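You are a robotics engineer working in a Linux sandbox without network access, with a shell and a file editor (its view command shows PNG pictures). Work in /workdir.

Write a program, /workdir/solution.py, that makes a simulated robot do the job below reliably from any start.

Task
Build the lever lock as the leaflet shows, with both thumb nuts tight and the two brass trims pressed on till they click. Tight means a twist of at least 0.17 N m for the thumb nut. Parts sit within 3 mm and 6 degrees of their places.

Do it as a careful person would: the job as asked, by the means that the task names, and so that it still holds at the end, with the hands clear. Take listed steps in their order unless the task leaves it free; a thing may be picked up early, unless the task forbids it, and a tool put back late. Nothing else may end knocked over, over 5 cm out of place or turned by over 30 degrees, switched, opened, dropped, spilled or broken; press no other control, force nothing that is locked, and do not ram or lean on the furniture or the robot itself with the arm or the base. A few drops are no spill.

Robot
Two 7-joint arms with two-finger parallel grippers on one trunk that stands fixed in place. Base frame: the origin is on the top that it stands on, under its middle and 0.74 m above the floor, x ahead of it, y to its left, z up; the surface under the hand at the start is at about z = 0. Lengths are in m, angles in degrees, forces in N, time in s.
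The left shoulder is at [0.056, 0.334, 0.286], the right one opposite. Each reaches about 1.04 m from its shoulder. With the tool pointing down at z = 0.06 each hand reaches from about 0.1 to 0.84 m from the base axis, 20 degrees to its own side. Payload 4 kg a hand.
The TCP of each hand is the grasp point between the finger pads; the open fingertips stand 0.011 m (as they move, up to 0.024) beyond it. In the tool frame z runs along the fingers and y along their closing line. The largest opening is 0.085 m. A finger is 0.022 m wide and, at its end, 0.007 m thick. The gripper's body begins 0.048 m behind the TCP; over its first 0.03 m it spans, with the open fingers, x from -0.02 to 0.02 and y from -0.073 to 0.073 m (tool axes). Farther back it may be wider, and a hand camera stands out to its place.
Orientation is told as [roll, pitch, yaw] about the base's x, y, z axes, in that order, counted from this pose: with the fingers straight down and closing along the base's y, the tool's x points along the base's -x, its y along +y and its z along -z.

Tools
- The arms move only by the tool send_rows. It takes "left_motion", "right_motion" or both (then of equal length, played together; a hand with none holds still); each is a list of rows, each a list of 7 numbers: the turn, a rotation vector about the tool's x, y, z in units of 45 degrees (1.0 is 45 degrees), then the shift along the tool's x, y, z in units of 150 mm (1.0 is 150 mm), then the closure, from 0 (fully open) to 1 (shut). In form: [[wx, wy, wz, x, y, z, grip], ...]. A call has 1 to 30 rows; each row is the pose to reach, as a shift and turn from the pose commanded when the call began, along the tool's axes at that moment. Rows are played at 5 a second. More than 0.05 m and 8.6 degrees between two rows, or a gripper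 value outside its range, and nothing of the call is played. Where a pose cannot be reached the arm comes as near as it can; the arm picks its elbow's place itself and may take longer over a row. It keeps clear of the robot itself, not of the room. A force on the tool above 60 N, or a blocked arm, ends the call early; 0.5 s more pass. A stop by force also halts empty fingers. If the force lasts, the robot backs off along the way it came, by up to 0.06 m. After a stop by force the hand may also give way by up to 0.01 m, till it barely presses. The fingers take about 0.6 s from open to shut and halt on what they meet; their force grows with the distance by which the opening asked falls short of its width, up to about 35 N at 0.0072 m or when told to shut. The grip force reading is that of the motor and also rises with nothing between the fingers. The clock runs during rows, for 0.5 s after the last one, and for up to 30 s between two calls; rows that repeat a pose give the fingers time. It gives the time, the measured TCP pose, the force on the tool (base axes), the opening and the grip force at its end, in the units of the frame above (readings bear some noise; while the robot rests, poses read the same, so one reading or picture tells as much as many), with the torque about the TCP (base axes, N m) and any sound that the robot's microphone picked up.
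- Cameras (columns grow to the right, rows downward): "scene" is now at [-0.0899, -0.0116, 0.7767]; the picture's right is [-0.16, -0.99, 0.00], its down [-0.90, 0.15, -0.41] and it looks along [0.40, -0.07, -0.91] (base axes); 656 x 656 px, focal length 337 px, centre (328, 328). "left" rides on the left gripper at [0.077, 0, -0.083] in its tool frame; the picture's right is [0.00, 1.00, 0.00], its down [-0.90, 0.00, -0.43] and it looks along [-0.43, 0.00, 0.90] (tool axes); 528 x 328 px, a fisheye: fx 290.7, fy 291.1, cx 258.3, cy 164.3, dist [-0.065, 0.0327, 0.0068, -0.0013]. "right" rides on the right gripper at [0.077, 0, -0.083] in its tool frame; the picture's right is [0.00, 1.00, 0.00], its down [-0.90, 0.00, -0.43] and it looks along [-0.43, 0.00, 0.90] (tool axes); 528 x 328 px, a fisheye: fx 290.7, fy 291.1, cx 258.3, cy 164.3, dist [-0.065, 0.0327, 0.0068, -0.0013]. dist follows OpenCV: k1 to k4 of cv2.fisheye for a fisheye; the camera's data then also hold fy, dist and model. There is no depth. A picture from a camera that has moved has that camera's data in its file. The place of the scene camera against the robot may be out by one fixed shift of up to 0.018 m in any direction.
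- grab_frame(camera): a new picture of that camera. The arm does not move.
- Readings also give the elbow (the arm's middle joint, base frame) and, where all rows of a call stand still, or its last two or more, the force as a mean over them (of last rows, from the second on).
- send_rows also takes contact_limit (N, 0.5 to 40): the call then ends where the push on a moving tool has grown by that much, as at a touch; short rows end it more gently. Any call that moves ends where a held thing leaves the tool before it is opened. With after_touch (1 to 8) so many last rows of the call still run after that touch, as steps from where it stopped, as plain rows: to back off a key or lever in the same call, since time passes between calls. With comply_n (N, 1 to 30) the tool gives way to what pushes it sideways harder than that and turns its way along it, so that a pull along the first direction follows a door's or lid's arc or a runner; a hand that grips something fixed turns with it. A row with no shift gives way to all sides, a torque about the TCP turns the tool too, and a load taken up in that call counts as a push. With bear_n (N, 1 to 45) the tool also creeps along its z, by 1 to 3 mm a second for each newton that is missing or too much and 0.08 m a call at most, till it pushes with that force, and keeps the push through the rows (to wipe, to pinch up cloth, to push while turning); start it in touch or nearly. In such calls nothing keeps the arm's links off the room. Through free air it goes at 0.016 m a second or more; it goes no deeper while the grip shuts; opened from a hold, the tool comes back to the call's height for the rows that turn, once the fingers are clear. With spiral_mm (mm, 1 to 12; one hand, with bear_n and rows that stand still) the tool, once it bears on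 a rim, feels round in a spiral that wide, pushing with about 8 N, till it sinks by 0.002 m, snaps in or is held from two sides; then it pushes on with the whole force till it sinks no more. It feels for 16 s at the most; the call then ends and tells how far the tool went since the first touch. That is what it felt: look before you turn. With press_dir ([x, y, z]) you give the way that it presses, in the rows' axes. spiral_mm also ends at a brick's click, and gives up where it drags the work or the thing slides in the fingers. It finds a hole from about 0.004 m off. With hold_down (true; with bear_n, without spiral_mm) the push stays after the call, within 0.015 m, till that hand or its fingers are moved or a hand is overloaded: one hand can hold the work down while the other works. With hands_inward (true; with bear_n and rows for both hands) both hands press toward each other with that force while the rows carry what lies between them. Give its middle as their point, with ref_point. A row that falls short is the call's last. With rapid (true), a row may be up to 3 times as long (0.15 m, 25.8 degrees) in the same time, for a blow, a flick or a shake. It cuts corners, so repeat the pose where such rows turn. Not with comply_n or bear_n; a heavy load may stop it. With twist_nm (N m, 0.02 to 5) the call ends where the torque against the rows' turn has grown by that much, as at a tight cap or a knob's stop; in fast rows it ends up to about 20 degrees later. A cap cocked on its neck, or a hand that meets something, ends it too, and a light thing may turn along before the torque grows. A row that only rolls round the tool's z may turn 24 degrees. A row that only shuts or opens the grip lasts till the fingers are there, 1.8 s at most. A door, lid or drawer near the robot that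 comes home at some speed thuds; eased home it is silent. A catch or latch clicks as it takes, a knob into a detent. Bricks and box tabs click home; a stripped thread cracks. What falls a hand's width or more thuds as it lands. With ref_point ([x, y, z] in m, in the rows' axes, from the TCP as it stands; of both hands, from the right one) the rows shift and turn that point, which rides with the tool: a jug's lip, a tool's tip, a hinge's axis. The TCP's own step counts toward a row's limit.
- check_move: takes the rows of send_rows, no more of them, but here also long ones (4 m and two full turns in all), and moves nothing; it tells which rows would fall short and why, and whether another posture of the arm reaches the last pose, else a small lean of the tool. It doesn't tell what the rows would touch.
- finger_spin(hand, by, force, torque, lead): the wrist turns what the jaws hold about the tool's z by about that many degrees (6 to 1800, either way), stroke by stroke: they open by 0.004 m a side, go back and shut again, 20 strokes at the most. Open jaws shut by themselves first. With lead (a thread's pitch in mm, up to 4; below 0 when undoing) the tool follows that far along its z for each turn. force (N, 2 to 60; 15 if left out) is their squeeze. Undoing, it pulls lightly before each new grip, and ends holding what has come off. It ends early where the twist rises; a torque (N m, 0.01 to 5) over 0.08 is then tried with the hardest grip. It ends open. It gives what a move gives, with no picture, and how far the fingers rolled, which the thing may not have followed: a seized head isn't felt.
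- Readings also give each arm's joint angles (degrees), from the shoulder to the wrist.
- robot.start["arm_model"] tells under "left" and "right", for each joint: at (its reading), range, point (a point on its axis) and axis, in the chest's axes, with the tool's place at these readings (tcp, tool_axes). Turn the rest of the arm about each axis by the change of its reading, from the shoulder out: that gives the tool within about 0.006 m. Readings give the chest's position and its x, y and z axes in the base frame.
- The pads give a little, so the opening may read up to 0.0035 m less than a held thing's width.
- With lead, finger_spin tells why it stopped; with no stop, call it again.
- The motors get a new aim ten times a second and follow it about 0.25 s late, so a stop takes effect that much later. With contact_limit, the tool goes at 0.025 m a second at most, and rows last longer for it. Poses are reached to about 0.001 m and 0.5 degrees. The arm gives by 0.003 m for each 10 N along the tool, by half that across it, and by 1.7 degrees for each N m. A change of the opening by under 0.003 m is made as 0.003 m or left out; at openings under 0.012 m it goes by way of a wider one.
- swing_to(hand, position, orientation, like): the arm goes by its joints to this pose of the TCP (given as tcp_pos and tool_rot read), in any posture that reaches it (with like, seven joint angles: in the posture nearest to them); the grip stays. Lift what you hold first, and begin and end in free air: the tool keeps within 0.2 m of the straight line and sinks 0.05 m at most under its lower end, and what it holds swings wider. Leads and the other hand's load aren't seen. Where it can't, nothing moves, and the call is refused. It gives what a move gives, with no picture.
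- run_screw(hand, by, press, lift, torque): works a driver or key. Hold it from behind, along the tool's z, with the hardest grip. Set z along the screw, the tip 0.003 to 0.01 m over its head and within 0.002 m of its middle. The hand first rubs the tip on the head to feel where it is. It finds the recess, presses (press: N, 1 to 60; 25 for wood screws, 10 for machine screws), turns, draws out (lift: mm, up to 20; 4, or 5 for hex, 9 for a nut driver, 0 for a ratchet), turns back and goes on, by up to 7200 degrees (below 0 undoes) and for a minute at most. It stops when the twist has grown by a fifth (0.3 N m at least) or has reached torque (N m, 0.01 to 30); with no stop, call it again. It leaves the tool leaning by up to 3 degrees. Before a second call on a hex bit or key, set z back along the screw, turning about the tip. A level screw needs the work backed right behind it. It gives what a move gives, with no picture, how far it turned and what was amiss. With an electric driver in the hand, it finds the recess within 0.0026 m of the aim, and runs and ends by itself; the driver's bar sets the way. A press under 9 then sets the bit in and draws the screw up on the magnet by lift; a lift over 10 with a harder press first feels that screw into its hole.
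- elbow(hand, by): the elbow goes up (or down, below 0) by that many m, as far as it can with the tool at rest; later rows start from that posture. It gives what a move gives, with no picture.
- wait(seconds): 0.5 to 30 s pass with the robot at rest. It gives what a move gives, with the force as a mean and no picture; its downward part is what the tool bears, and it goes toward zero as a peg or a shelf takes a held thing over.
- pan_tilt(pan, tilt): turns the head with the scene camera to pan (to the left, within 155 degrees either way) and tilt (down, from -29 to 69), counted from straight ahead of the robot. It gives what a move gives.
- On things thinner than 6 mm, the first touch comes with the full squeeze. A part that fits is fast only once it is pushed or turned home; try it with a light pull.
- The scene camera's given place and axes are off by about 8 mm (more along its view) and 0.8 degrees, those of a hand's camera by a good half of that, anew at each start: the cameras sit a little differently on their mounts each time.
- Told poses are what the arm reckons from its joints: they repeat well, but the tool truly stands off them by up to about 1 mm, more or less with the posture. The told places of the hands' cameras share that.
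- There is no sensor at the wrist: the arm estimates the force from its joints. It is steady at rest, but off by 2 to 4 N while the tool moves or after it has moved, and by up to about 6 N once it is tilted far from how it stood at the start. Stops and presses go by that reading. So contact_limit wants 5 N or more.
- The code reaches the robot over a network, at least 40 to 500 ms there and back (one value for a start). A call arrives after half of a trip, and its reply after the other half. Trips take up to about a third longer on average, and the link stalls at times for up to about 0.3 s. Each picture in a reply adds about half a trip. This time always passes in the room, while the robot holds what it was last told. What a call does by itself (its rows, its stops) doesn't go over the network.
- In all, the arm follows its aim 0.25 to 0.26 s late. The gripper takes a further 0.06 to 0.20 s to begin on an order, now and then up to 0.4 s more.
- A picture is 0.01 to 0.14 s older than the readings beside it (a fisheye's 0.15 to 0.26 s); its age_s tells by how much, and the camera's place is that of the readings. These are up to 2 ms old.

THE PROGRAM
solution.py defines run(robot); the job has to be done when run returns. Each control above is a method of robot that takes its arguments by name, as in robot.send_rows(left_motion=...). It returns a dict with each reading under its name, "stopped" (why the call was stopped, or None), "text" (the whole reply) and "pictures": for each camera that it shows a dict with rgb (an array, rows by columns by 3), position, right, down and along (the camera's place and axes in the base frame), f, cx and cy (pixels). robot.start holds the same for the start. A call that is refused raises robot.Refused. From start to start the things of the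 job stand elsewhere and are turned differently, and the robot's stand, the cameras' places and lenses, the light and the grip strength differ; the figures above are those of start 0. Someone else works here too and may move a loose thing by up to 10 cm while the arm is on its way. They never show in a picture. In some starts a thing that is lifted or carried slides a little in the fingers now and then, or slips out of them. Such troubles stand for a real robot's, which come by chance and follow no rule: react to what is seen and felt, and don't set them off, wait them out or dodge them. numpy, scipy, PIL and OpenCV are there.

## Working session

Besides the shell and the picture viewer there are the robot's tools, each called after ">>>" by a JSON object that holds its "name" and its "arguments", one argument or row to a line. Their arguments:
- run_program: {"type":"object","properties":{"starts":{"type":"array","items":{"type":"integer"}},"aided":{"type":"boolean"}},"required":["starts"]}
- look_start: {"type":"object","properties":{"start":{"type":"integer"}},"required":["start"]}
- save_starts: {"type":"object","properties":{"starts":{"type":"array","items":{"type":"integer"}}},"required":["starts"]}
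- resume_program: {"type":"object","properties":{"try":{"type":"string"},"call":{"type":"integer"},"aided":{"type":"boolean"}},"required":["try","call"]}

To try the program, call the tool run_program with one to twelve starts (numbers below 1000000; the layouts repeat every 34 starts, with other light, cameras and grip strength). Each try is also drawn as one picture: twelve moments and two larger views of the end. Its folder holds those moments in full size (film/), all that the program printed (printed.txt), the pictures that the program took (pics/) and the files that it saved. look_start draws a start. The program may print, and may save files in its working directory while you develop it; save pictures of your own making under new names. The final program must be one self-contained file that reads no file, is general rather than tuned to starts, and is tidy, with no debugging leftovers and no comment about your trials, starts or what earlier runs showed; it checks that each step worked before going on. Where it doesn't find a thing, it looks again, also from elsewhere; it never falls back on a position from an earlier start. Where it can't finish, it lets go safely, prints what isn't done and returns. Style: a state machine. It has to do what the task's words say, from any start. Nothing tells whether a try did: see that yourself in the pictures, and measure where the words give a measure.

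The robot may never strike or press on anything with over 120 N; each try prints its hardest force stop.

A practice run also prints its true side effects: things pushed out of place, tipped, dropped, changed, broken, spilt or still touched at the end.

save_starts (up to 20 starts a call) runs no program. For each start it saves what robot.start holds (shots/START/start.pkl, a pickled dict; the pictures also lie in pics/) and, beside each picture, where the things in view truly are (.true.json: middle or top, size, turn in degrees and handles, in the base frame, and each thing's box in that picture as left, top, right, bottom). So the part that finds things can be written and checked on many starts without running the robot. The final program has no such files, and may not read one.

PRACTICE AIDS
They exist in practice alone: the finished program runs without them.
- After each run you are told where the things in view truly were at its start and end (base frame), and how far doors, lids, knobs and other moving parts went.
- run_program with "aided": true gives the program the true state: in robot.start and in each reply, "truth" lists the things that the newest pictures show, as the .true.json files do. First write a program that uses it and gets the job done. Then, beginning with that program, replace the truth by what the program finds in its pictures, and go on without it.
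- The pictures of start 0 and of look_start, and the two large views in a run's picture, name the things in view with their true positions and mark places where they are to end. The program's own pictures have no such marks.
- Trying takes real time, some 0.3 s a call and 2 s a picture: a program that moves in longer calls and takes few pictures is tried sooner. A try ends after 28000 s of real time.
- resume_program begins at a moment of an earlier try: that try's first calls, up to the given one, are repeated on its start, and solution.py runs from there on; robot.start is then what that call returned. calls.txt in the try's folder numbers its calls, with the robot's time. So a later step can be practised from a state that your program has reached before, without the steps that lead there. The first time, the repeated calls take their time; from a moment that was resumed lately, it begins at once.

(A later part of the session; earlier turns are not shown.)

```bash
cd /workdir && ls && wc -l src/*.py dev/*.py solution.py
```

```text
build.sh
dev
l.sh
m.py
mont.py
pics
runs
shots
show.py
solution.py
src
start0
v
   251 src/10_geometry.py
   103 src/20_shapes.py
   154 src/25_parts.py
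   317 src/30_pictures.py
   278 src/40_finding.py
   233 src/50_limb.py
   173 src/60_arm.py
    62 src/65_views.py
   236 src/70_planning.py
   366 src/80_job.py
    34 dev/ba0.py
    79 dev/ba1.py
    51 dev/ba2.py
    40 dev/base0.py
    30 dev/bot.py
    23 dev/cam.py
    27 dev/col0.py
    25 dev/fake.py
    38 dev/fing.py
    28 dev/fing2.py
    10 dev/parts0.py
    62 dev/parts1.py
   103 dev/r_dev.py
    27 dev/r_prof.py
    26 dev/r_survey.py
    21 dev/scene0.py
     7 dev/t_aims.py
    18 dev/t_find.py
    22 dev/t_map.py
    33 dev/t_plan.py
    13 dev/t_survey.py
    73 dev/tools.py
  2276 solution.py
  5239 total
```

```bash
cd /workdir && cat src/80_job.py
```

```text
# ----------------------------------------------------------------------------------------------
# The job: a state machine in which each state is a method that gives the next one
# ----------------------------------------------------------------------------------------------

class Job:
    def __init__(self, robot):
        self.cell = Cell(robot)
        self.lookout = Lookout(self.cell)
        self.bench = self.planner = self.plan = None
        self.lost, self.goal, self.entry, self.pressed = None, None, 0.0, False
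        self.tries = collections.Counter()

    def run(self, state):
        while state:
            try:
                state = state()
            except Slipped as trouble:
                print(f"{self.kind.name}: {trouble}")
                self.bench.loose.remove(self.part)
                self.lost, state = self.arm.tool[:3, 3], self.recover
            except Trouble as trouble:
                print(f"{self.kind.name}: {trouble}")
                state = self.recover
            except Stuck as reason:
                print(f"{self.kind.name}: {reason}")
                state = self.give_up

    @property
    def arm(self):
        return self.plan.arm

    @property
    def part(self):
        return self.plan.part

    @property
    def step(self):
        return STEPS[min(len(self.bench.fitted), len(STEPS) - 1) if self.bench else 0]

    @property
    def kind(self):
        return self.step[0]

    def seat(self, case):
        """The pose in which the next part is let go."""
        return case @ shift(z=self.kind.drop) @ self.step[1]

    def count(self, what, limit):
        self.tries[what] += 1
        if self.tries[what] > limit:
            raise Stuck(f"too many tries to {what}")
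        return self.tries[what]

    # Looking round

    def find_case(self):
        turn_of_head = (None, 0, 40, -40)[self.count("find the case", 4) - 1]
        reply = self.cell.reading
        if turn_of_head is not None:
            self.cell.call("pan_tilt", pan=turn_of_head, tilt=60)
            reply = self.cell.call("grab_frame", camera="scene")
        limbs = [arm.limb for arm in self.cell.arms]
        for _, guess in case_guesses(Picture(reply["pictures"]["scene"], "scene"))[:3]:
            self.cell.room = Room(level(guess), limbs)
            picture, _ = self.lookout.look(apply(level(guess), grid((-90, 0, 90), (-80, 0, 80), 30)), 160, sight=300)
            case, worth = see_case(picture, level(guess), 30)
            note("case", case[:3, 3], yaw_of(case), worth)
            if worth > 0.45:
                self.cell.room = Room(level(case), limbs)
                self.bench = Bench(level(case), self.cell.room)
                self.planner = Planner(self.bench)
                self.bench.observe(picture)
                return self.survey
        return self.find_case

    def scan(self, spots, height, kinds):
        """Looks at the spots until all parts of these kinds have been seen for sure."""
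        while len(spots) > 2 and set(kinds) & set(self.bench.missing()):
            try:
                picture, shown = self.lookout.look(spots, height, sight=1.9 * height)
            except NoWay:
                return
            self.bench.observe(picture)
            note("scan", len(spots), shown.sum(), [kind.name for kind in self.bench.missing()])
            if not shown.any():
                return
            spots = spots[~shown]

    def survey(self):
        self.scan(self.bench.spots(), 240, self.bench.wanted)
        return self.choose

    def seek(self):
        """Looks for the next part round the place where it was lost, then everywhere, then from nearer."""
        self.count("find it", 8)
        spots = self.bench.spots()
        if self.lost is None:
            self.scan(spots, (240, 170, 200, 150)[self.count("search the bench", 4) - 1], [self.kind])
        else:
            self.scan(spots[length((spots - self.lost)[:, :2]) < 130], 190, [self.kind])
            self.lost = None
        return self.seek if len(self.bench.of_kind(self.kind)) < self.bench.wanted.count(self.kind) else self.choose

    # Taking a part

    def choose(self):
        if len(self.bench.fitted) == len(STEPS):
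            return self.finish
        parts = self.bench.of_kind(self.kind)
        if not parts:
            return self.seek
        willing = [arm for arm in self.cell.arms if self.tries[arm.side] <= self.tries[self.cell.other(arm).side] + 1]
        goal = self.seat(self.bench.case)
        plan = self.planner.plan(willing, parts, goal) or (len(willing) < 2 and self.planner.plan(self.cell.arms, parts, goal))
        if not plan:
            self.count("find a way to take it", 2)
            self.lost = parts[0].middle
            self.bench.refute(parts[0])
            return self.seek
        self.plan = plan
        note("plan", self.kind.name, self.arm.side, plan.cost, plan.final, 180 - tilt_of(plan.take.tool), 180 - tilt_of(plan.put.tool), plan.take.cost, plan.put.cost)
        return self.approach

    def hover(self, tool, lift, least):
        """The pose at least `lift` over this one where the fingers can open, and how far they can: `least` or more."""
        headroom = Relief(tool[:3, 3], self.bench.things()).headroom(apply(tool, hand_points(WIDE, 50, 15)), 6)
        pose = shift(z=max(lift, 6 - headroom)) @ tool
        clear = (opening for opening in (WIDE, 65, 45) if self.cell.room.clearance(apply(pose, hand_points(opening))) > 5)
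        return pose, max(least, next(clear, least))

    def approach(self):
        """Goes over the part and looks whether it still lies as it did."""
        self.count("get at it", 14)
        arm, part, take = self.arm, self.part, self.plan.take
        hover, opening = self.hover(take.tool, 45, take.opening)
        if opening < arm.asked_opening:
            arm.open(opening)
        self.cell.travel(arm, [raised(hover), hover, take.tool])
        arm.move(hover, opening, step=25, rest=1)
        picture = arm.look()
        now = self.bench.track(picture, part)
        if part.kind not in (COVER, KEY):
            now = max(now, self.bench.recognise(picture, part.kind, part.middle), key=lambda sighting: sighting.worth)
        note("close look", now.worth, (inverse(part.pose) @ now.pose)[:3, 3], rotation_vector(inverse(part.pose) @ now.pose))
        if now.worth < 0.42:
            self.lost = part.middle
            self.bench.refute(part)
            self.bench.observe(picture)
            return self.seek
        part.pose, part.worth, part.eye = now.pose, max(now.worth, Bench.SURE + 0.01), now.eye
        self.bench.observe(picture, part)
        again = self.planner.stand(self.plan, part.pose)
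        if again and again.cost < take.cost + 1 and np.all(apart(again.tool, take.tool) < (15, 25)):
            self.plan = self.plan._replace(take=again)
            return self.grasp
        state = self.choose()
        if state == self.approach and self.part is part and self.arm is arm:
            if np.all(apart(self.plan.take.tool, take.tool) < (15, 25)):
                return self.grasp
        return state

    def grasp(self):
        arm, take, width = self.arm, self.plan.take, self.plan.width
        arm.move(self.hover(take.tool, 30, take.opening)[0], take.opening, step=15, rest=2)
        fingers = apply(take.tool, hand_points(take.opening))
        depth = -Relief(take.tool[:3, 3], self.bench.things()).headroom(fingers, 12)
        arm.move(shift(z=min(max(depth, 0) + 8, arm.aim[2, 3] - take.tool[2, 3])) @ take.tool, step=6)
        arm.feel(take.tool, step=2)
        off = (inverse(arm.tool) @ take.tool)[:3, 3]
        note("down", off, take.opening, arm.opening)
        if arm.tool[2, 3] - take.tool[2, 3] > 2.5:
            raise Trouble("the fingers met something beside it")
        if not arm.close_on(width):
            note("closed", arm.opening, width)
            arm.open(take.opening)
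            raise Trouble("the fingers did not close on it")
        note("closed", arm.opening, width, arm.read("ft_force"))
        self.plan = self.plan._replace(held=shift(off[0], 0, off[2]) @ self.plan.held)
        arm.load, arm.gripped = load_of(self.kind, self.plan.held), arm.opening
        arm.move(shift(z=20) @ arm.aim, step=5)
        return self.carry

    # Putting it in its place

    def carry(self):
        arm, put = self.arm, self.plan.put
        points = np.r_[apply(put.pose, self.kind.shape.points), apply(put.tool, hand_points(self.plan.width))]
        self.entry = max(4, -Relief(put.pose[:3, 3], self.bench.things(self.part)).headroom(points, 3))
        self.goal = put.pose
        above = shift(z=self.entry + 6) @ put.pose @ inverse(self.plan.held)
        turns = strokes(put.pose, put.tool) if self.plan.final and self.kind is NUT else []
        self.cell.travel(arm, [raised(above, arm.load), above, put.tool, *turns])
        arm.move(shift(z=20) @ above, step=25)
        arm.move(above, step=5)
        self.tries["insert"] = 0
        return self.align if self.plan.final else self.insert

    def align(self):
        """Measures the case and the held part in one picture, so that the camera's own errors cancel."""
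        arm, plan = self.arm, self.plan
        picture = arm.look()
        held, worth = see_held(picture, self.kind, plan.held)
        case, borne_out = see_case(picture, self.bench.case, 0, [(self.kind.shape, arm.tool @ held)], self.bench.assembly())
        grip = shift(z=tip_depth(arm.opening) - 5); change = inverse(grip) @ held @ inverse(plan.held) @ grip
        note("align", borne_out, (inverse(self.bench.case) @ case)[:3, 3], "held", worth, change[:3, 3], rotation_vector(change))
        show(picture, [(self.bench.assembly(), case), (self.kind.shape, arm.tool @ held)])
        if borne_out < 0.25 or np.any(apart(case, self.bench.case) > (4, 2)):
            case = self.bench.case
        self.plan = plan._replace(held=held)
        if np.any(apart(inverse(held), inverse(plan.held)) > (2.5, 4)):
            self.count("follow its slides", 8)
            put = self.planner.stand(self.plan, self.seat(self.bench.case), seat=True)
            note("slid", put and put.cost)
            if not put:
                return self.set_down
            self.plan = self.plan._replace(put=put)
            arm.load = load_of(self.kind, held)
            if np.any(apart(put.tool, plan.put.tool) > (15, 20)):
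                return self.carry
        twin = inverse(self.seat(self.bench.case)) @ self.plan.put.pose
        self.goal = level(self.seat(case), self.seat(case)[2, 3]) @ twin
        return self.insert

    def insert(self):
        arm, target = self.arm, self.goal @ inverse(self.plan.held)
        above = shift(z=self.entry + 2) @ target
        arm.move(above, step=4)
        self.cell.sounds.clear()
        arm.feel(shift(z=-2) @ target)
        note("insert", (inverse(self.bench.case) @ arm.tool - inverse(self.bench.case) @ target)[:3, 3], arm.read("ft_force"))
        if arm.tool[2, 3] - target[2, 3] > self.kind.slack and self.plan.final:
            self.tries["insert"] += 1
            arm.move(shift(z=4) @ above, step=4)
            if self.tries["insert"] > 4:
                raise Trouble("it does not go into its place")
            return self.align
        return self.screw if self.plan.final and self.kind is NUT else self.release

    def screw(self):
        """Runs the nut down in strokes round its stud, until it stops the hand again and again."""
        arm, seated = self.arm, self.goal @ inverse(self.plan.held)
        height, half, stops = arm.tool[2, 3] - seated[2, 3], STROKE / 2, 0

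        def turned():
            return yaw_of(arm.tool @ inverse(seated))

        def arc_to(yaw, z):
            count = int(abs(yaw - turned()) / 8) + 1
            return [about(self.goal, angle) @ shift(z=z) @ seated for angle in np.linspace(turned(), yaw, count + 1)]

        arm.play(arc_to(-half, height - 1.5))
        arm.load, arm.gripped = NO_LOAD, None
        while stops < 3 and height > -4:
            arm.play([arm.aim] + arc_to(half, max(height, 0)), self.plan.put.opening)
            if not arm.close_on(self.plan.width):
                break
            stopped = arm.play(arc_to(-half, max(height, 0) - 0.3), twist_nm=0.3 if height > -1 else 0.2)
            height -= (half - turned()) / 360 * PITCH
            stops = 0 if not stopped else stops + 1 if turned() > 0 else 1
            note("~stroke", height, turned(), stops, arm.read("wrist_torque")[2], arm.read("ft_force"))
        if stops < 3 or height > 3:
            arm.open(self.plan.put.opening)
            self.part.pose, self.part.eye = self.goal, self.goal[:3, 3] + 300 * UP
            raise Trouble("it did not run down tight")
        note("tight", height)
        return self.release

    def release(self):
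        arm, opening = self.arm, self.plan.put.opening
        arm.play([arm.tool if self.kind.drop else arm.aim])
        arm.open(opening)
        self.part.pose = self.plan.put.pose
        self.pressed = "snap" in self.cell.sounds
        hover, opening = self.hover(arm.aim, 45, opening)
        arm.move(shift(z=15) @ arm.aim, step=4)
        arm.move(hover, step=12)
        if not self.plan.final:
            self.count("take it anew", 6)
            self.part.eye = self.part.middle + 300 * UP
            return self.choose
        self.part.pose = shift(z=-self.kind.drop) @ self.part.pose
        arm.open(opening)
        return self.inspect

    def inspect(self):
        """Looks whether the part sits in its place."""
        kind, place = self.step
        picture, others = self.arm.look(), self.bench.lock()
        case, worth = see_case(picture, self.bench.case, 0, [(kind.shape, self.part.pose)], self.bench.assembly())
        pose = fit([picture], kind.shape, case @ place, [1.5, 1.5, 0.5, 0.5, 0.5, 3], others=others)
        off = inverse(case @ place) @ pose
        note("inspect", worth, agreement(picture, kind.shape, pose, others), likeness(picture, kind, pose, others), off[:3, 3], rotation_vector(off))
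        show(picture, [(self.bench.assembly(), case), (kind.shape, pose)])
        self.goal = level(inverse(case) @ pose, place[2, 3])
        return self.press if kind in TRIMS and not self.pressed else self.note_done

    def press(self):
        """Pushes the trim with the shut fingertips, harder and harder, until it clicks."""
        arm, tool = self.planner.poke([self.arm, self.cell.other(self.arm)], Part(self.kind, shift(z=-0.5) @ self.bench.case @ self.goal))
        above = shift(z=12) @ tool
        self.cell.travel(arm, [raised(above), tool])
        arm.move(above, 0, step=15, rest=1)
        arm.feel(shift(z=-4) @ tool)
        self.cell.sounds.clear()
        touch = arm.aim
        while "snap" not in self.cell.sounds and arm.read("ft_force")[2] < 52 and touch[2, 3] - arm.aim[2, 3] < 32:
            if arm.move(shift(z=-3 if arm.read("ft_force")[2] < 42 else -1.5) @ arm.aim, step=1, rest=1):
                break
        note("press", self.cell.sounds, arm.read("ft_force"), (arm.tool - tool)[:3, 3], 180 - tilt_of(tool))
        arm.move(above, step=5)
        arm.rise()
        if "snap" not in self.cell.sounds:
            raise Trouble("it did not click")
        return self.note_done

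    def note_done(self):
        self.bench.loose.remove(self.part)
        self.bench.fitted.append((self.kind, self.goal))
        self.tries.clear()
        return self.choose

    # Troubles, and the end

    def recover(self):
        self.count("get over troubles", 10)
        if self.plan is None:
            return self.choose if self.bench else self.find_case
        if self.arm.gripped:
            self.tries[self.arm.side] += 1
            return self.set_down
        self.arm.move(shift(z=20) @ self.arm.tool, step=5)
        self.arm.rise()
        if self.lost is not None:
            return self.seek
        self.tries[self.arm.side] += 1
        return self.choose

    def set_down(self):
        plan = self.planner.way_down(self.plan)
        if not plan:
            raise Stuck("there is no place to set it down")
        self.plan = plan
        return self.carry

    def give_up(self):
        for arm in self.cell.arms:
            with contextlib.suppress(Trouble):
                if arm.gripped:
                    arm.feel(shift(z=-arm.aim[2, 3]) @ arm.aim, step=3)
                    arm.open(arm.opening + 6)
            with contextlib.suppress(Trouble):
                arm.rise()
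        left = STEPS[len(self.bench.fitted):] if self.bench else STEPS
        print("Not done:", ", ".join(kind.name for kind, _ in left))

    def finish(self):
        for arm in self.cell.arms:
            arm.rise()
        print("The lock is built.")


def run(robot):
    job = Job(robot)
    job.run(job.find_case)
```

```bash
cd /workdir && cat src/10_geometry.py src/20_shapes.py src/25_parts.py
```

```text
import collections
import contextlib
import functools
import heapq
import itertools
import time

import cv2
import numpy as np
from scipy.ndimage import percentile_filter
from scipy.spatial import Delaunay
from scipy.spatial.distance import cdist
from scipy.spatial.transform import Rotation

# ----------------------------------------------------------------------------------------------
# Poses (4 x 4 matrices; lengths in mm, angles in degrees)
# ----------------------------------------------------------------------------------------------

UP = np.array([0.0, 0.0, 1.0])
NO_LOAD = np.zeros((0, 4))


def shift(x=0.0, y=0.0, z=0.0):
    pose = np.eye(4)
    pose[:3, 3] = x, y, z
    return pose


def turn(x=0.0, y=0.0, z=0.0):
    """The pose that turns by this rotation vector."""
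    pose = np.eye(4)
    pose[:3, :3] = cv2.Rodrigues(np.radians(np.array([x, y, z], float)))[0]
    return pose


def planar(x, y, z=0.0, yaw=0.0):
    return shift(x, y, z) @ turn(z=yaw)


def nudge(step):
    """The pose of six numbers: a shift, then a rotation vector."""
    return shift(*step[:3]) @ turn(*step[3:])


def inverse(pose):
    back = np.eye(4)
    back[:3, :3] = pose[:3, :3].T
    back[:3, 3] = -pose[:3, :3].T @ pose[:3, 3]
    return back


def apply(pose, points):
    return np.asarray(points, float) @ pose[:3, :3].T + pose[:3, 3]


def rotation_vector(pose):
    return Rotation.from_matrix(pose[:3, :3]).as_rotvec(degrees=True)


def yaw_of(pose):
    return float(np.degrees(np.arctan2(pose[1, 0] - pose[0, 1], pose[0, 0] + pose[1, 1])))


def tilt_of(pose):
    return float(np.degrees(np.arccos(np.clip(pose[2, 2], -1, 1))))


def level(pose, z=0.0):
    return planar(*pose[:2, 3], z, yaw_of(pose))


def about(pose, yaw):
    """The motion that turns round the upright line through the pose."""
    return planar(*pose[:3, 3], yaw) @ shift(*-pose[:3, 3])


def apart(first, second):
    """The distance and the angle between two poses."""
    change = inverse(first) @ second
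    return np.array([length(change[:3, 3]), length(rotation_vector(change))])


def grid(xs, ys, z):
    return np.array(list(itertools.product(xs, ys, [z])), float)


def wrap(angle, period=360.0):
    return (angle + period / 2) % period - period / 2


def length(vectors):
    return np.linalg.norm(vectors, axis=-1)


def unit(vectors):
    return vectors / (length(vectors)[..., None] + 1e-12)


# ----------------------------------------------------------------------------------------------
# Solids: their edges for fitting to pictures, their volume for hiding and for collisions
# ----------------------------------------------------------------------------------------------

def arc(x, y, radius, start=0.0, end=360.0, radius_y=None):
    whole = end - start == 360
    count = max(3, int(abs(end - start) / 10) + (0 if whole else 1))
    angles = np.radians(np.linspace(start, end, count, endpoint=not whole))
    return np.c_[x + radius * np.cos(angles), y + (radius_y or radius) * np.sin(angles)]


def rectangle(x0, x1, y0, y1):
    return np.array([[x0, y0], [x1, y0], [x1, y1], [x0, y1]], float)


def rounded(x0, x1, y0, y1, radius):
    return np.r_[arc(x1 - radius, y1 - radius, radius, 0, 90), arc(x0 + radius, y1 - radius, radius, 90, 180),
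                 arc(x0 + radius, y0 + radius, radius, 180, 270), arc(x1 - radius, y0 + radius, radius, 270, 360)]


def prism(outline, z0, z1, hole=False):
    """A solid is a stack of anticlockwise outlines, and whether it is cut away."""
    outline = np.asarray(outline, float)
    return [np.c_[outline, np.full(len(outline), z)] for z in (z0, z1)], hole


def block(x0, x1, y0, y1, z0, z1, hole=False):
    return prism(rectangle(x0, x1, y0, y1), z0, z1, hole)


def lathe(x, y, profile, hole=False):
    return [np.c_[arc(x, y, radius), np.full(36, z)] for radius, z in profile], hole


def disc(x, y, radius, z0, z1, hole=False):
    return lathe(x, y, [(radius, z0), (radius, z1)], hole)


class Shape:
    CELL = 0.5

    def __init__(self, *solids, spacing=1.2, pose=np.eye(4), opaque=None):
        """The solids are drawn in axes of their own, which `pose` puts into the shape's.

        Of a see-through shape, only `opaque` hides anything."""
        self.solids, self.drawn, self.opaque = solids, inverse(pose), opaque
        parts = [self._edges(rings, hole, spacing) for rings, hole in solids]
        points, tangents, faces = (np.concatenate(a) for a in zip(*parts))
        self.low, self.high = points.min(0), points.max(0)
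        self.points, self.tangents, self.faces = apply(pose, points), tangents @ pose[:3, :3].T, faces @ pose[:3, :3].T
        self.crease = np.sum(faces[:, 0] * faces[:, 1], 1) < 0.8
        self._grid = None

    @staticmethod
    def _edges(rings, hole, spacing):
        """Points along all edges, with the edge's direction and its two faces' normals."""
        rings = np.array(rings)
        ahead = np.roll(rings, -1, 1)
        sides = unit(np.cross(ahead[1:] - rings[:-1], rings[1:] - ahead[:-1]))
        sides *= -1 if hole else 1
        caps = np.broadcast_to(UP, (1, *rings.shape[1:]))
        bands = np.concatenate([-caps, sides, caps])
        start = np.concatenate([rings, rings[:-1]]).reshape(-1, 3)
        end = np.concatenate([ahead, rings[1:]]).reshape(-1, 3)
        faces = np.stack([np.concatenate([bands[:-1], sides]).reshape(-1, 3),
                          np.concatenate([bands[1:], np.roll(sides, 1, 1)]).reshape(-1, 3)], 1)
        counts = np.maximum(1, np.round(length(end - start) / spacing + 0.013)).astype(int)
        edge = np.repeat(np.arange(len(counts)), counts)
        share = (np.arange(len(edge)) - (np.cumsum(counts) - counts)[edge] + 0.5) / counts[edge]
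        return start[edge] + (end - start)[edge] * share[:, None], unit(end - start)[edge], faces[edge]

    @property
    def grid(self):
        """Occupied cells, indexed z, y, x, with a free border."""
        if self._grid is None:
            size = np.ceil((self.high - self.low) / self.CELL).astype(int) + 5
            grid = np.zeros(size[::-1], np.uint8)
            for rings, hole in self.solids:
                heights = [ring[0, 2] for ring in rings]
                for layer in range(size[2]):
                    z = self.low[2] + (layer - 2) * self.CELL
                    if heights[0] <= z <= heights[-1]:
                        at = np.interp(z, heights, np.arange(len(rings)))
                        k = min(int(at), len(rings) - 2)
                        ring = rings[k] + (rings[k + 1] - rings[k]) * (at - k)
                        cells = ((ring[:, :2] - self.low[:2]) / self.CELL + 2) * 16
                        cv2.fillPoly(grid[layer], [np.round(cells).astype(np.int32)], int(not hole), shift=4)
            cross = cv2.getStructuringElement(cv2.MORPH_CROSS, (3, 3))
            self._grid = np.array([cv2.erode(layer, cross) for layer in grid], bool)
        return self._grid

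    def contains(self, points):
        return self._contains(apply(self.drawn, points))

    def _contains(self, points):
        grid = self.grid
        cells = ((points - self.low) / self.CELL + 2.5).astype(int)
        cells = np.clip(cells, 0, np.array(grid.shape[::-1]) - 1)
        return grid[cells[..., 2], cells[..., 1], cells[..., 0]]

    def hides(self, points, eye):
        """Which points (own axes) this shape hides from the eye."""
        if self.opaque:
            return self.opaque.hides(points, eye)
        points, eye = apply(self.drawn, points), apply(self.drawn, eye)
        way = unit(eye - points)
        with np.errstate(divide="ignore", invalid="ignore"):
            a, b = (self.low - points) / way, (self.high - points) / way
        near = np.maximum(np.nanmax(np.minimum(a, b), 1), 0.9)
        far = np.minimum(np.nanmin(np.maximum(a, b), 1), length(eye - points))
        hidden = np.zeros(len(points), bool)
        hit = np.flatnonzero(near < far)
        if len(hit):
            steps = near[hit, None] + (far - near)[hit, None] * np.linspace(0, 1, 32) ** 1.5
            hidden[hit] = self._contains(points[hit, None] + way[hit, None] * steps[..., None]).any(1)
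        return hidden

    def visible(self, eye):
        """Indices of the edge points that show from the eye, and which of them are outlines."""
        facing = np.einsum("nkj,nj->nk", self.faces, eye - self.points) > 0
        outline = facing[:, 0] != facing[:, 1]
        index = np.flatnonzero(outline | (self.crease & facing[:, 0]))
        index = index[~self.hides(self.points[index], eye)]
        return index, outline[index]


class Assembly:
    """Shapes, each in a pose of its own, that are fitted to a picture as one."""

    def __init__(self, members):
        self.members = members
        self.points = np.concatenate([apply(pose, shape.points) for shape, pose in members])
        self.tangents = np.concatenate([shape.tangents @ pose[:3, :3].T for shape, pose in members])

    def hides(self, points, eye):
        return hidden_by(self.members, points, eye)

    def visible(self, eye):
        found, first = [], 0
        for rank, (shape, pose) in enumerate(self.members):
            index, outline = shape.visible(apply(inverse(pose), eye))
            shown = ~hidden_by(self.members[:rank] + self.members[rank + 1:], self.points[first + index], eye)
            found.append((first + index[shown], outline[shown]))
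            first += len(shape.points)
        return tuple(np.concatenate(column) for column in zip(*found))


def hidden_by(things, points, eye):
    hidden = np.zeros(len(points), bool)
    for shape, pose in things:
        back = inverse(pose)
        hidden[~hidden] = shape.hides(apply(back, points[~hidden]), apply(back, eye))
    return hidden


# ----------------------------------------------------------------------------------------------
# The gripper, in the tool's axes
# ----------------------------------------------------------------------------------------------

WIDE = 85.2
DOWN = turn(y=180)
CAMERA_MOUNT = shift(77, 0, -83) @ turn(y=-25.5) @ turn(z=90)


def tip_depth(opening):
    """How far the fingertips stand beyond the TCP; they swing on links 57.5 mm long."""
    return np.sqrt(57.5 ** 2 - (opening / 2 - 5.7) ** 2) - 33.3


def finger_poses(tool, opening):
    return [tool @ turn(z=side) @ shift(0, opening / 2, tip_depth(opening)) for side in (0, 180)]


# One finger, from the middle of its pad's end, a little larger than life: what it may hide.
FINGER = Shape(block(-12, 12, -0.8, 8.5, -39, 1), block(-9, 9, 8, 14.5, -42, -4),
               block(-21, 21, -8, 35, -62, -37), spacing=5)


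# The same finger and the rest of the hand as they are: what they may touch.
FINGER_BODY = Shape(block(-11, 11, 0, 3.7, -38, 0), block(-11, 11, 3.7, 7.5, -38, 0),
                    block(-7.5, 7.5, 7.5, 13.5, -40, -6), block(-19.5, 19.5, -4, 33, -60, -40), spacing=3)
HAND_BODY = Shape(block(-20, 20, -45, 45, -60, -49), block(-20, 20, -8, 8, -60, -49), disc(0, 0, 38, -133, -70),
                  block(30, 99, -14, 14, -115, -83), block(-56, -30, -17, 17, -121, -83),
                  block(30, 84, -46, 46, -175, -132), spacing=8)


@functools.cache
def hand_points(*openings):
    """Points on the hand, with its fingers at each of these openings."""
    fingers = [apply(pose, FINGER_BODY.points) for opening in openings for pose in finger_poses(np.eye(4), opening)]
    return np.concatenate([HAND_BODY.points, *fingers])


@functools.cache
def hand_corners(opening):
    """The forward corners of the blocks of hand and fingers."""
    finger, body = (np.concatenate([rings[1] for rings, _ in shape.solids if len(rings[1]) == 4])
                    for shape in (FINGER_BODY, HAND_BODY))
    return np.concatenate([body, *(apply(pose, finger) for pose in finger_poses(np.eye(4), opening))])


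def open_pads():
    """The rubber and metal layers of both pads with the gripper wide open."""
    half = np.array([(9.45, -28.15), (11, -26.6), (11, 7.6), (7.8, 10.8)])
    outline = np.r_[half, half[::-1] * (-1, 1)]
    layers = [(42.8, 44.45), (44.45, 49.4), (-44.45, -42.8), (-49.4, -44.45)]
    return Shape(*(prism(outline, *layer) for layer in layers), spacing=0.8, pose=turn(x=90))


PADS = open_pads()
PAD_ROOTS = Shape(block(-13, 8, -55, 55, -36, -26), spacing=5)


# ----------------------------------------------------------------------------------------------
# The lock's case. Its axes: x along the long side, y from the keyhole's wall toward the latch.
# ----------------------------------------------------------------------------------------------

FLOOR, RIM, STUD_TOP, PLATE = 22.5, 46.8, 60.3, 3.9
PIVOT, SPINDLE, KEYHOLE = (-8, -8), (28, -8), (-22, -34)
STUDS = (-56, -40), (60, 12)


def pin(x, y, radius, top):
    return lathe(x, y, [(radius, FLOOR), (radius, top - 1.5), (radius - 1, top)])


def ring(x, y, inner, outer, z0, z1):
    return disc(x, y, outer, z0, z1), disc(x, y, inner, z0, z1, hole=True)


def keyhole(radius, slot, reach):
    start = np.degrees(np.arcsin(slot / radius))
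    return np.r_[arc(0, 0, radius, start - 90, 270 - start), [(-slot, -reach), (slot, -reach)]]


CASE = Shape(
    prism(rounded(-86, 86, -74, 74, 3), 0.6, 17.8),
    block(-80, 80, -60, 60, 17.8, FLOOR),
    prism([(-80, -60), (80, -60), (80, -38.1), (76.15, -38.1), (76.15, -56.15), (-76.15, -56.15),
           (-76.15, -22.9), (-80, -22.9)], FLOOR, RIM),
    prism([(80, -26), (80, 60), (-80, 60), (-80, 46), (-76.15, 46), (-76.15, 56.15), (76.15, 56.15),
           (76.15, -26)], FLOOR, RIM),
    block(-80, -76.15, 7, 24.1, FLOOR, RIM),
    *ring(*SPINDLE, 11.4, 14.5, FLOOR, 25.5), *ring(*KEYHOLE, 9.35, 12.3, FLOOR, 25.1),
    block(-23.45, -20.55, -43.3, -39.05, FLOOR, 25.1),
    pin(*PIVOT, 3.45, 47), pin(14.35, 6.8, 2, 34), pin(26.05, 12, 2, 34),
    *(pin(x, y, 3.05, STUD_TOP) for x, y in STUDS),
    block(-35.8, -26.2, 39.8, 45, FLOOR, 30.5), block(-35.8, -26.2, 25.2, 30.3, FLOOR, 30.5),
    block(15.2, 21.3, 39.9, 45.8, FLOOR, 30.6), block(30.7, 33.4, 29.2, 40.8, FLOOR, 25.7),
    block(66.8, 76.15, 27.2, 42.8, FLOOR, 35.4),
    *(block(x - 2.2, x + 2.2, y - 1.3, y + 1.3, FLOOR, 28) for x in (37.5, 62.6) for y in (26.7, 43.5)),
    *(disc(x, y, 3.35, 17.8, 19.3) for x in (-76.45, 76.45) for y in (-67.2, 67.2)),
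    disc(30, -44.1, 3.35, FLOOR, 23.7), disc(-66.2, 15.9, 3.35, FLOOR, 23.7),
    spacing=1.5)
CASE_OUTLINE = Shape(block(-86, 86, -74, 74, 0, 17.8), block(-80, 80, -60, 60, 17.8, RIM),
                     block(-76, 76, -56, 56, FLOOR, RIM, hole=True), spacing=5)


# ----------------------------------------------------------------------------------------------
# The kit's parts, each in axes of its own with z up as it sits in the lock
# ----------------------------------------------------------------------------------------------

class Kind:
    """A kind of part.

    `twins` are the turns that leave the part looking the same; `rests` are its attitudes on the bench, the
    usual one first; `drop` is how far over its seat it is let go, where the fingers cannot follow it down;
    if it meets something more than `slack` above that, it has not gone in."""

    def __init__(self, name, colour, shape, grips, turns=1, flip=None, rests=(), drop=0.0, slack=1.5):
        self.name, self.colour, self.shape, self.grips, self.turns = name, colour, shape, grips, turns
        self.drop, self.slack = drop, slack
        self.middle = (shape.points.min(0) + shape.points.max(0)) / 2
        self.radius = float(length(shape.points - self.middle).max())
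        self.twins = [turn(z=360 / turns * k) for k in range(turns)]
        if flip:
            over = shift(z=self.middle[2]) @ turn(*flip) @ shift(z=-self.middle[2])
            self.twins += [over @ twin for twin in self.twins]
        self.rests = [self.resting(attitude) for attitude in (np.eye(4), *rests)]

    def resting(self, attitude):
        """The pose in this attitude with the middle over the origin and the lowest point at z = 0."""
        x, y, _ = apply(attitude, self.middle)
        return shift(-x, -y, -apply(attitude, self.shape.points)[:, 2].min()) @ attitude


# A point that the pads must cover, how far past it they may reach, their closing direction and the part's width there.
Grip = collections.namedtuple("Grip", "point depth yaw width cost", defaults=[0.0])


def lever(name, notch, gate):
    outline = np.r_[[(-50.9, 12.9), (-50.9, -12.9), (-25, -12.9), (-19, notch), (-9, notch), (-3.5, -12.9), (0, -12.9)],
                    arc(0, 0, 12, -70, 70), [(0, 12.9)]]
    window = [(-40, -4.3), (-32, -4.3), (-32, gate - 2), (-25, gate - 2), (-25, -4.3), (-17, -4.3),
              (-17, 4.3), (-25, 4.3), (-25, gate + 2), (-32, gate + 2), (-32, 4.3), (-40, 4.3)]
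    shape = Shape(prism(outline, 0, LEVER), disc(0, 0, 3.95, 0, LEVER, hole=True), prism(window, 0, LEVER, hole=True))
    return Kind(f"{name} lever", name, shape, [Grip((-36, 0, LEVER), 7, 90, 26)], rests=[turn(x=180)], drop=2.5, slack=1.2)


LEVER = 4.0
ROUND = 24
ON_SIDE = [turn(x=90), turn(x=-90)]
LEVERS = [lever("red", -11.2, 1.4), lever("blue", -8.1, -2.05), lever("yellow", -10.1, 0.4),
          lever("green", -11.8, 2.25), lever("purple", -8.8, -0.75)]
SPRING = Kind(
    "spring", "coil", Shape(disc(0, 0, 6.4, -16, 16), pose=shift(z=6.4) @ turn(y=90)),
    [Grip((x, 0, 6.4), 5.6, 90, 12.8, abs(x) / 8) for x in (0, 2, -2, 10, -10)] + [Grip((0, 0, 6.4), 5.4, 0, 32, 3)],
    turns=2, drop=3, slack=2.5)
LATCH = Kind(
    "latch bolt", "brass",
    Shape(prism([(-63.4, 9.9), (-51.1, -9.9), (-30.4, -9.9), (-30.4, 9.9)], 0, 17.9),
          block(-30.4, 53.9, -3.9, 3.9, 0, 15.8), block(53.9, 61.9, -17.7, 9.8, 0, 15.8)),
    [Grip((x, 0, 15.8), 13.8, 90, 8, abs(x + 4) / 20) for x in (-6, 8, 22)] + [Grip((-40, 0, 17.9), 15, 90, 19.8, 4)],
    rests=[turn(x=180)])
SNIB = Kind(
    "snib", "orange",
    Shape(block(-16.8, -2.7, -8.9, 8.9, 0, 20), block(-2.7, 2.7, -5, 5, 0, 20), block(2.7, 11.1, -10.8, 10.8, 0, 20)),
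    [Grip((-2.85, 0, 20), 16, 0, 28), Grip((6, 0, 20), 16, 90, 21.6, 3)], flip=(180, 0, 0), rests=ON_SIDE)
FOLLOWER = Kind(
    "follower", "black",
    Shape(disc(0, 0, 10.9, 0, 22), block(-4.5, 4.5, -4.5, 4.5, 0, 22, hole=True),
          prism(apply(turn(z=114), np.c_[rectangle(10.3, 31, -3.45, 3.45), np.zeros(4)])[:, :2], 6.4, 16.2)),
    [Grip((0, 0, 22), 16, yaw, 21.8, abs(yaw - 24) / 40) for yaw in (24, 4, 44, -16, 64)],
    rests=[turn(x=180)])
DEAD_BOLT = Kind(
    "dead bolt", "steel",
    Shape(block(-87, -54, -13.9, 13.9, 0, 17.6), block(-54, 12.2, -12, 12, 0, 3.8), disc(0, 0, 3.85, 0, 3.8, hole=True),
          block(-37.9, -33.2, -2.8, 2.8, 3.8, 24.8)),
    [Grip((x, 0, 17.6), 14.6, 90, 28, cost) for x, cost in ((-56, 0), (-70, 1), (-85, 2))]
    + [Grip((-35.5, 0, 24.8), 12, yaw, 5, 4) for yaw in (0, 90)])
SLEEVE = Kind(
    "sleeve", "white", Shape(*ring(0, 0, 3.5, 7.15, 0, 24.7)),
    [Grip((0, 0, 24.7), 16.7, 90, 14.3), Grip((0, 0, 16), 5, 90, 14.3, 1.5)],
    turns=ROUND, flip=(180, 0, 0), rests=[turn(y=90)], drop=10, slack=4)
BARREL = Kind(
    "key barrel", "brass",
    Shape(prism(np.r_[arc(0, 0, 8.9, -75.4, 255.4), arc(0, 0, 4, 235.8, -55.8)], 0, 22)),
    [Grip((0, 0, 22), 16, yaw, 17.8, abs(yaw) / 40) for yaw in (0, 20, -20, 40, -40)],
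    flip=(0, 180, 0))
HANDLE = block(-36, 5.2, 5.2, 19, PLATE, 16.5)
COVER = Kind(
    "clear plate", None,
    Shape(block(-79.4, 79.4, -59.4, 59.4, 0, PLATE), block(-76.4, 76.4, -56.4, 56.4, PLATE - 0.01, PLATE, hole=True),
          HANDLE, *ring(*SPINDLE, 17.4, 19.7, PLATE, 4.5),
          prism(arc(-22, -38.1, 14.5, radius_y=19.55), PLATE, 4.5),
          prism(arc(-22, -38.1, 12.55, radius_y=17.6), PLATE, 4.5, hole=True),
          disc(*SPINDLE, 6.85, PLATE - 0.01, PLATE, hole=True),
          *(disc(x, y, 3.46, PLATE - 0.01, PLATE, hole=True) for x, y in STUDS), spacing=2, opaque=Shape(HANDLE)),
    [Grip((-6, 12.1, 16.5), 11.5, 90, 13.8), Grip((-15.4, 12.1, 16.5), 11.5, 0, 41.2, 2)])
NUT = Kind(
    "thumb nut", "brass", Shape(disc(0, 0, 9, 0, 3), disc(0, 0, 11.6, 3, 13), disc(0, 0, 3.2, 0, 13, hole=True)),
    [Grip((0, 0, 13), 10.5, 90, 23.4)], turns=ROUND, slack=9)
ROUND_TRIM = Kind(
    "round trim", "brass", Shape(*ring(0, 0, 6.8, 16.4, 0, 7.7)), [Grip((0, 0, 7.7), 6.7, 90, 33)], turns=ROUND, slack=3)
OVAL_TRIM = Kind(
    "oval trim", "brass",
    Shape(prism(arc(0, -4.05, 12, radius_y=17), 0, 7.7), prism(keyhole(4.45, 2.8, 13.9), 0, 7.7, hole=True)),
    [Grip((0, -4.05, 7.7), 6.7, 0, 24), Grip((0, -4.05, 7.7), 6.7, 90, 34, 3)], slack=3)
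KEY = Kind(
    "key", "steel",
    Shape(prism(arc(0, 59.1, 15.8, radius_y=12.7), -2.4, 2.4), prism(arc(0, 61.7, 8, radius_y=5.7), -2.4, 2.4, hole=True),
          block(-3.2, 3.2, 0, 46.6, -2.2, 2.2), block(-13, -3.2, 1, 21, -1.8, 1.8), pose=turn(z=90) @ turn(x=90)),
    [Grip((0, 0, 54), 6, 0, 4.8), Grip((0, 0, 59.1), 5, 90, 31.6, 3)], rests=[turn(y=90), turn(y=-90)], slack=4)
KNOB_SPINDLE = Shape(block(-3.5, 3.5, -3.5, 3.5, 0, 34.6), spacing=0.6)
KNOB_HEAD = Shape(lathe(0, 0, [(10, 34.6), (10, 37.5), (6.3, 39), (6.3, 46.8), (13.5, 49.8), (17.2, 53.8), (18.1, 58.8),
                               (17, 63.8), (14, 66.8), (9, 68)]))
KNOB = Kind(
    "knob", "white", Shape(*KNOB_SPINDLE.solids, *KNOB_HEAD.solids),
    [Grip((0, 0, 58.8), 8.8, yaw, 36, abs(yaw - 45) / 60) for yaw in range(0, 90, 15)] + [Grip((0, 0, 22), 5, 90, 7, 2)],
    turns=4, rests=[turn(y=76), turn(y=180)], slack=4)

TRIMS = [OVAL_TRIM, ROUND_TRIM]
PITCH = 1.0

BOARD = 8.0
LEVER_BOARD = Kind(
    "lever board", None,
    Shape(block(-137, 137, -50, 50, 0, BOARD),
          *(block(x - 28, x + 28, y - 8, y + 8, BOARD, 16) for x, y in ((-94, -28), (0, -28), (94, -28), (-94, 28), (0, 28))),
          *(disc(x, y, 1.8, BOARD, 14) for x in (82, 106) for y in (20, 36)), spacing=4), [])
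KEY_BOARD = Kind(
    "key board", None,
    Shape(block(-30, 91, -83, 28, 0, BOARD), block(-14, 14, -17.5, 14.5, BOARD, 33),
          block(47, 75, -14, 14, BOARD, 33), block(57, 65, -4, 4, BOARD, 33, hole=True),
          disc(0, -61, 2.8, BOARD, 18), disc(61, -61, 2.8, BOARD, 18), spacing=2.5), [])
BOARDS = [LEVER_BOARD, KEY_BOARD]
KEY_STAND = shift(z=BOARD)


# ----------------------------------------------------------------------------------------------
# The leaflet: the parts in their order, with their places in the case's axes
# ----------------------------------------------------------------------------------------------

LID = RIM + PLATE
STEPS = [
    (SPRING, planar(50.1, 35, FLOOR)),
    (LATCH, planar(-32, 35, FLOOR)),
    (SNIB, planar(78, -32, FLOOR)),
    (FOLLOWER, planar(*SPINDLE, FLOOR)),
    (DEAD_BOLT, planar(*PIVOT, FLOOR)),
    *((kind, planar(*PIVOT, FLOOR + 3.8 + LEVER * layer)) for layer, kind in enumerate(LEVERS)),
    *((SLEEVE, planar(*stud, FLOOR)) for stud in STUDS),
    (BARREL, planar(*KEYHOLE, FLOOR)),
    (COVER, planar(0, 0, RIM)),
    *((NUT, planar(*stud, LID)) for stud in STUDS),
    (OVAL_TRIM, planar(*KEYHOLE, LID)),
    (ROUND_TRIM, planar(*SPINDLE, LID)),
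    (KEY, planar(*KEYHOLE, FLOOR)),
    (KNOB, planar(*SPINDLE, FLOOR + 3)),
]
```

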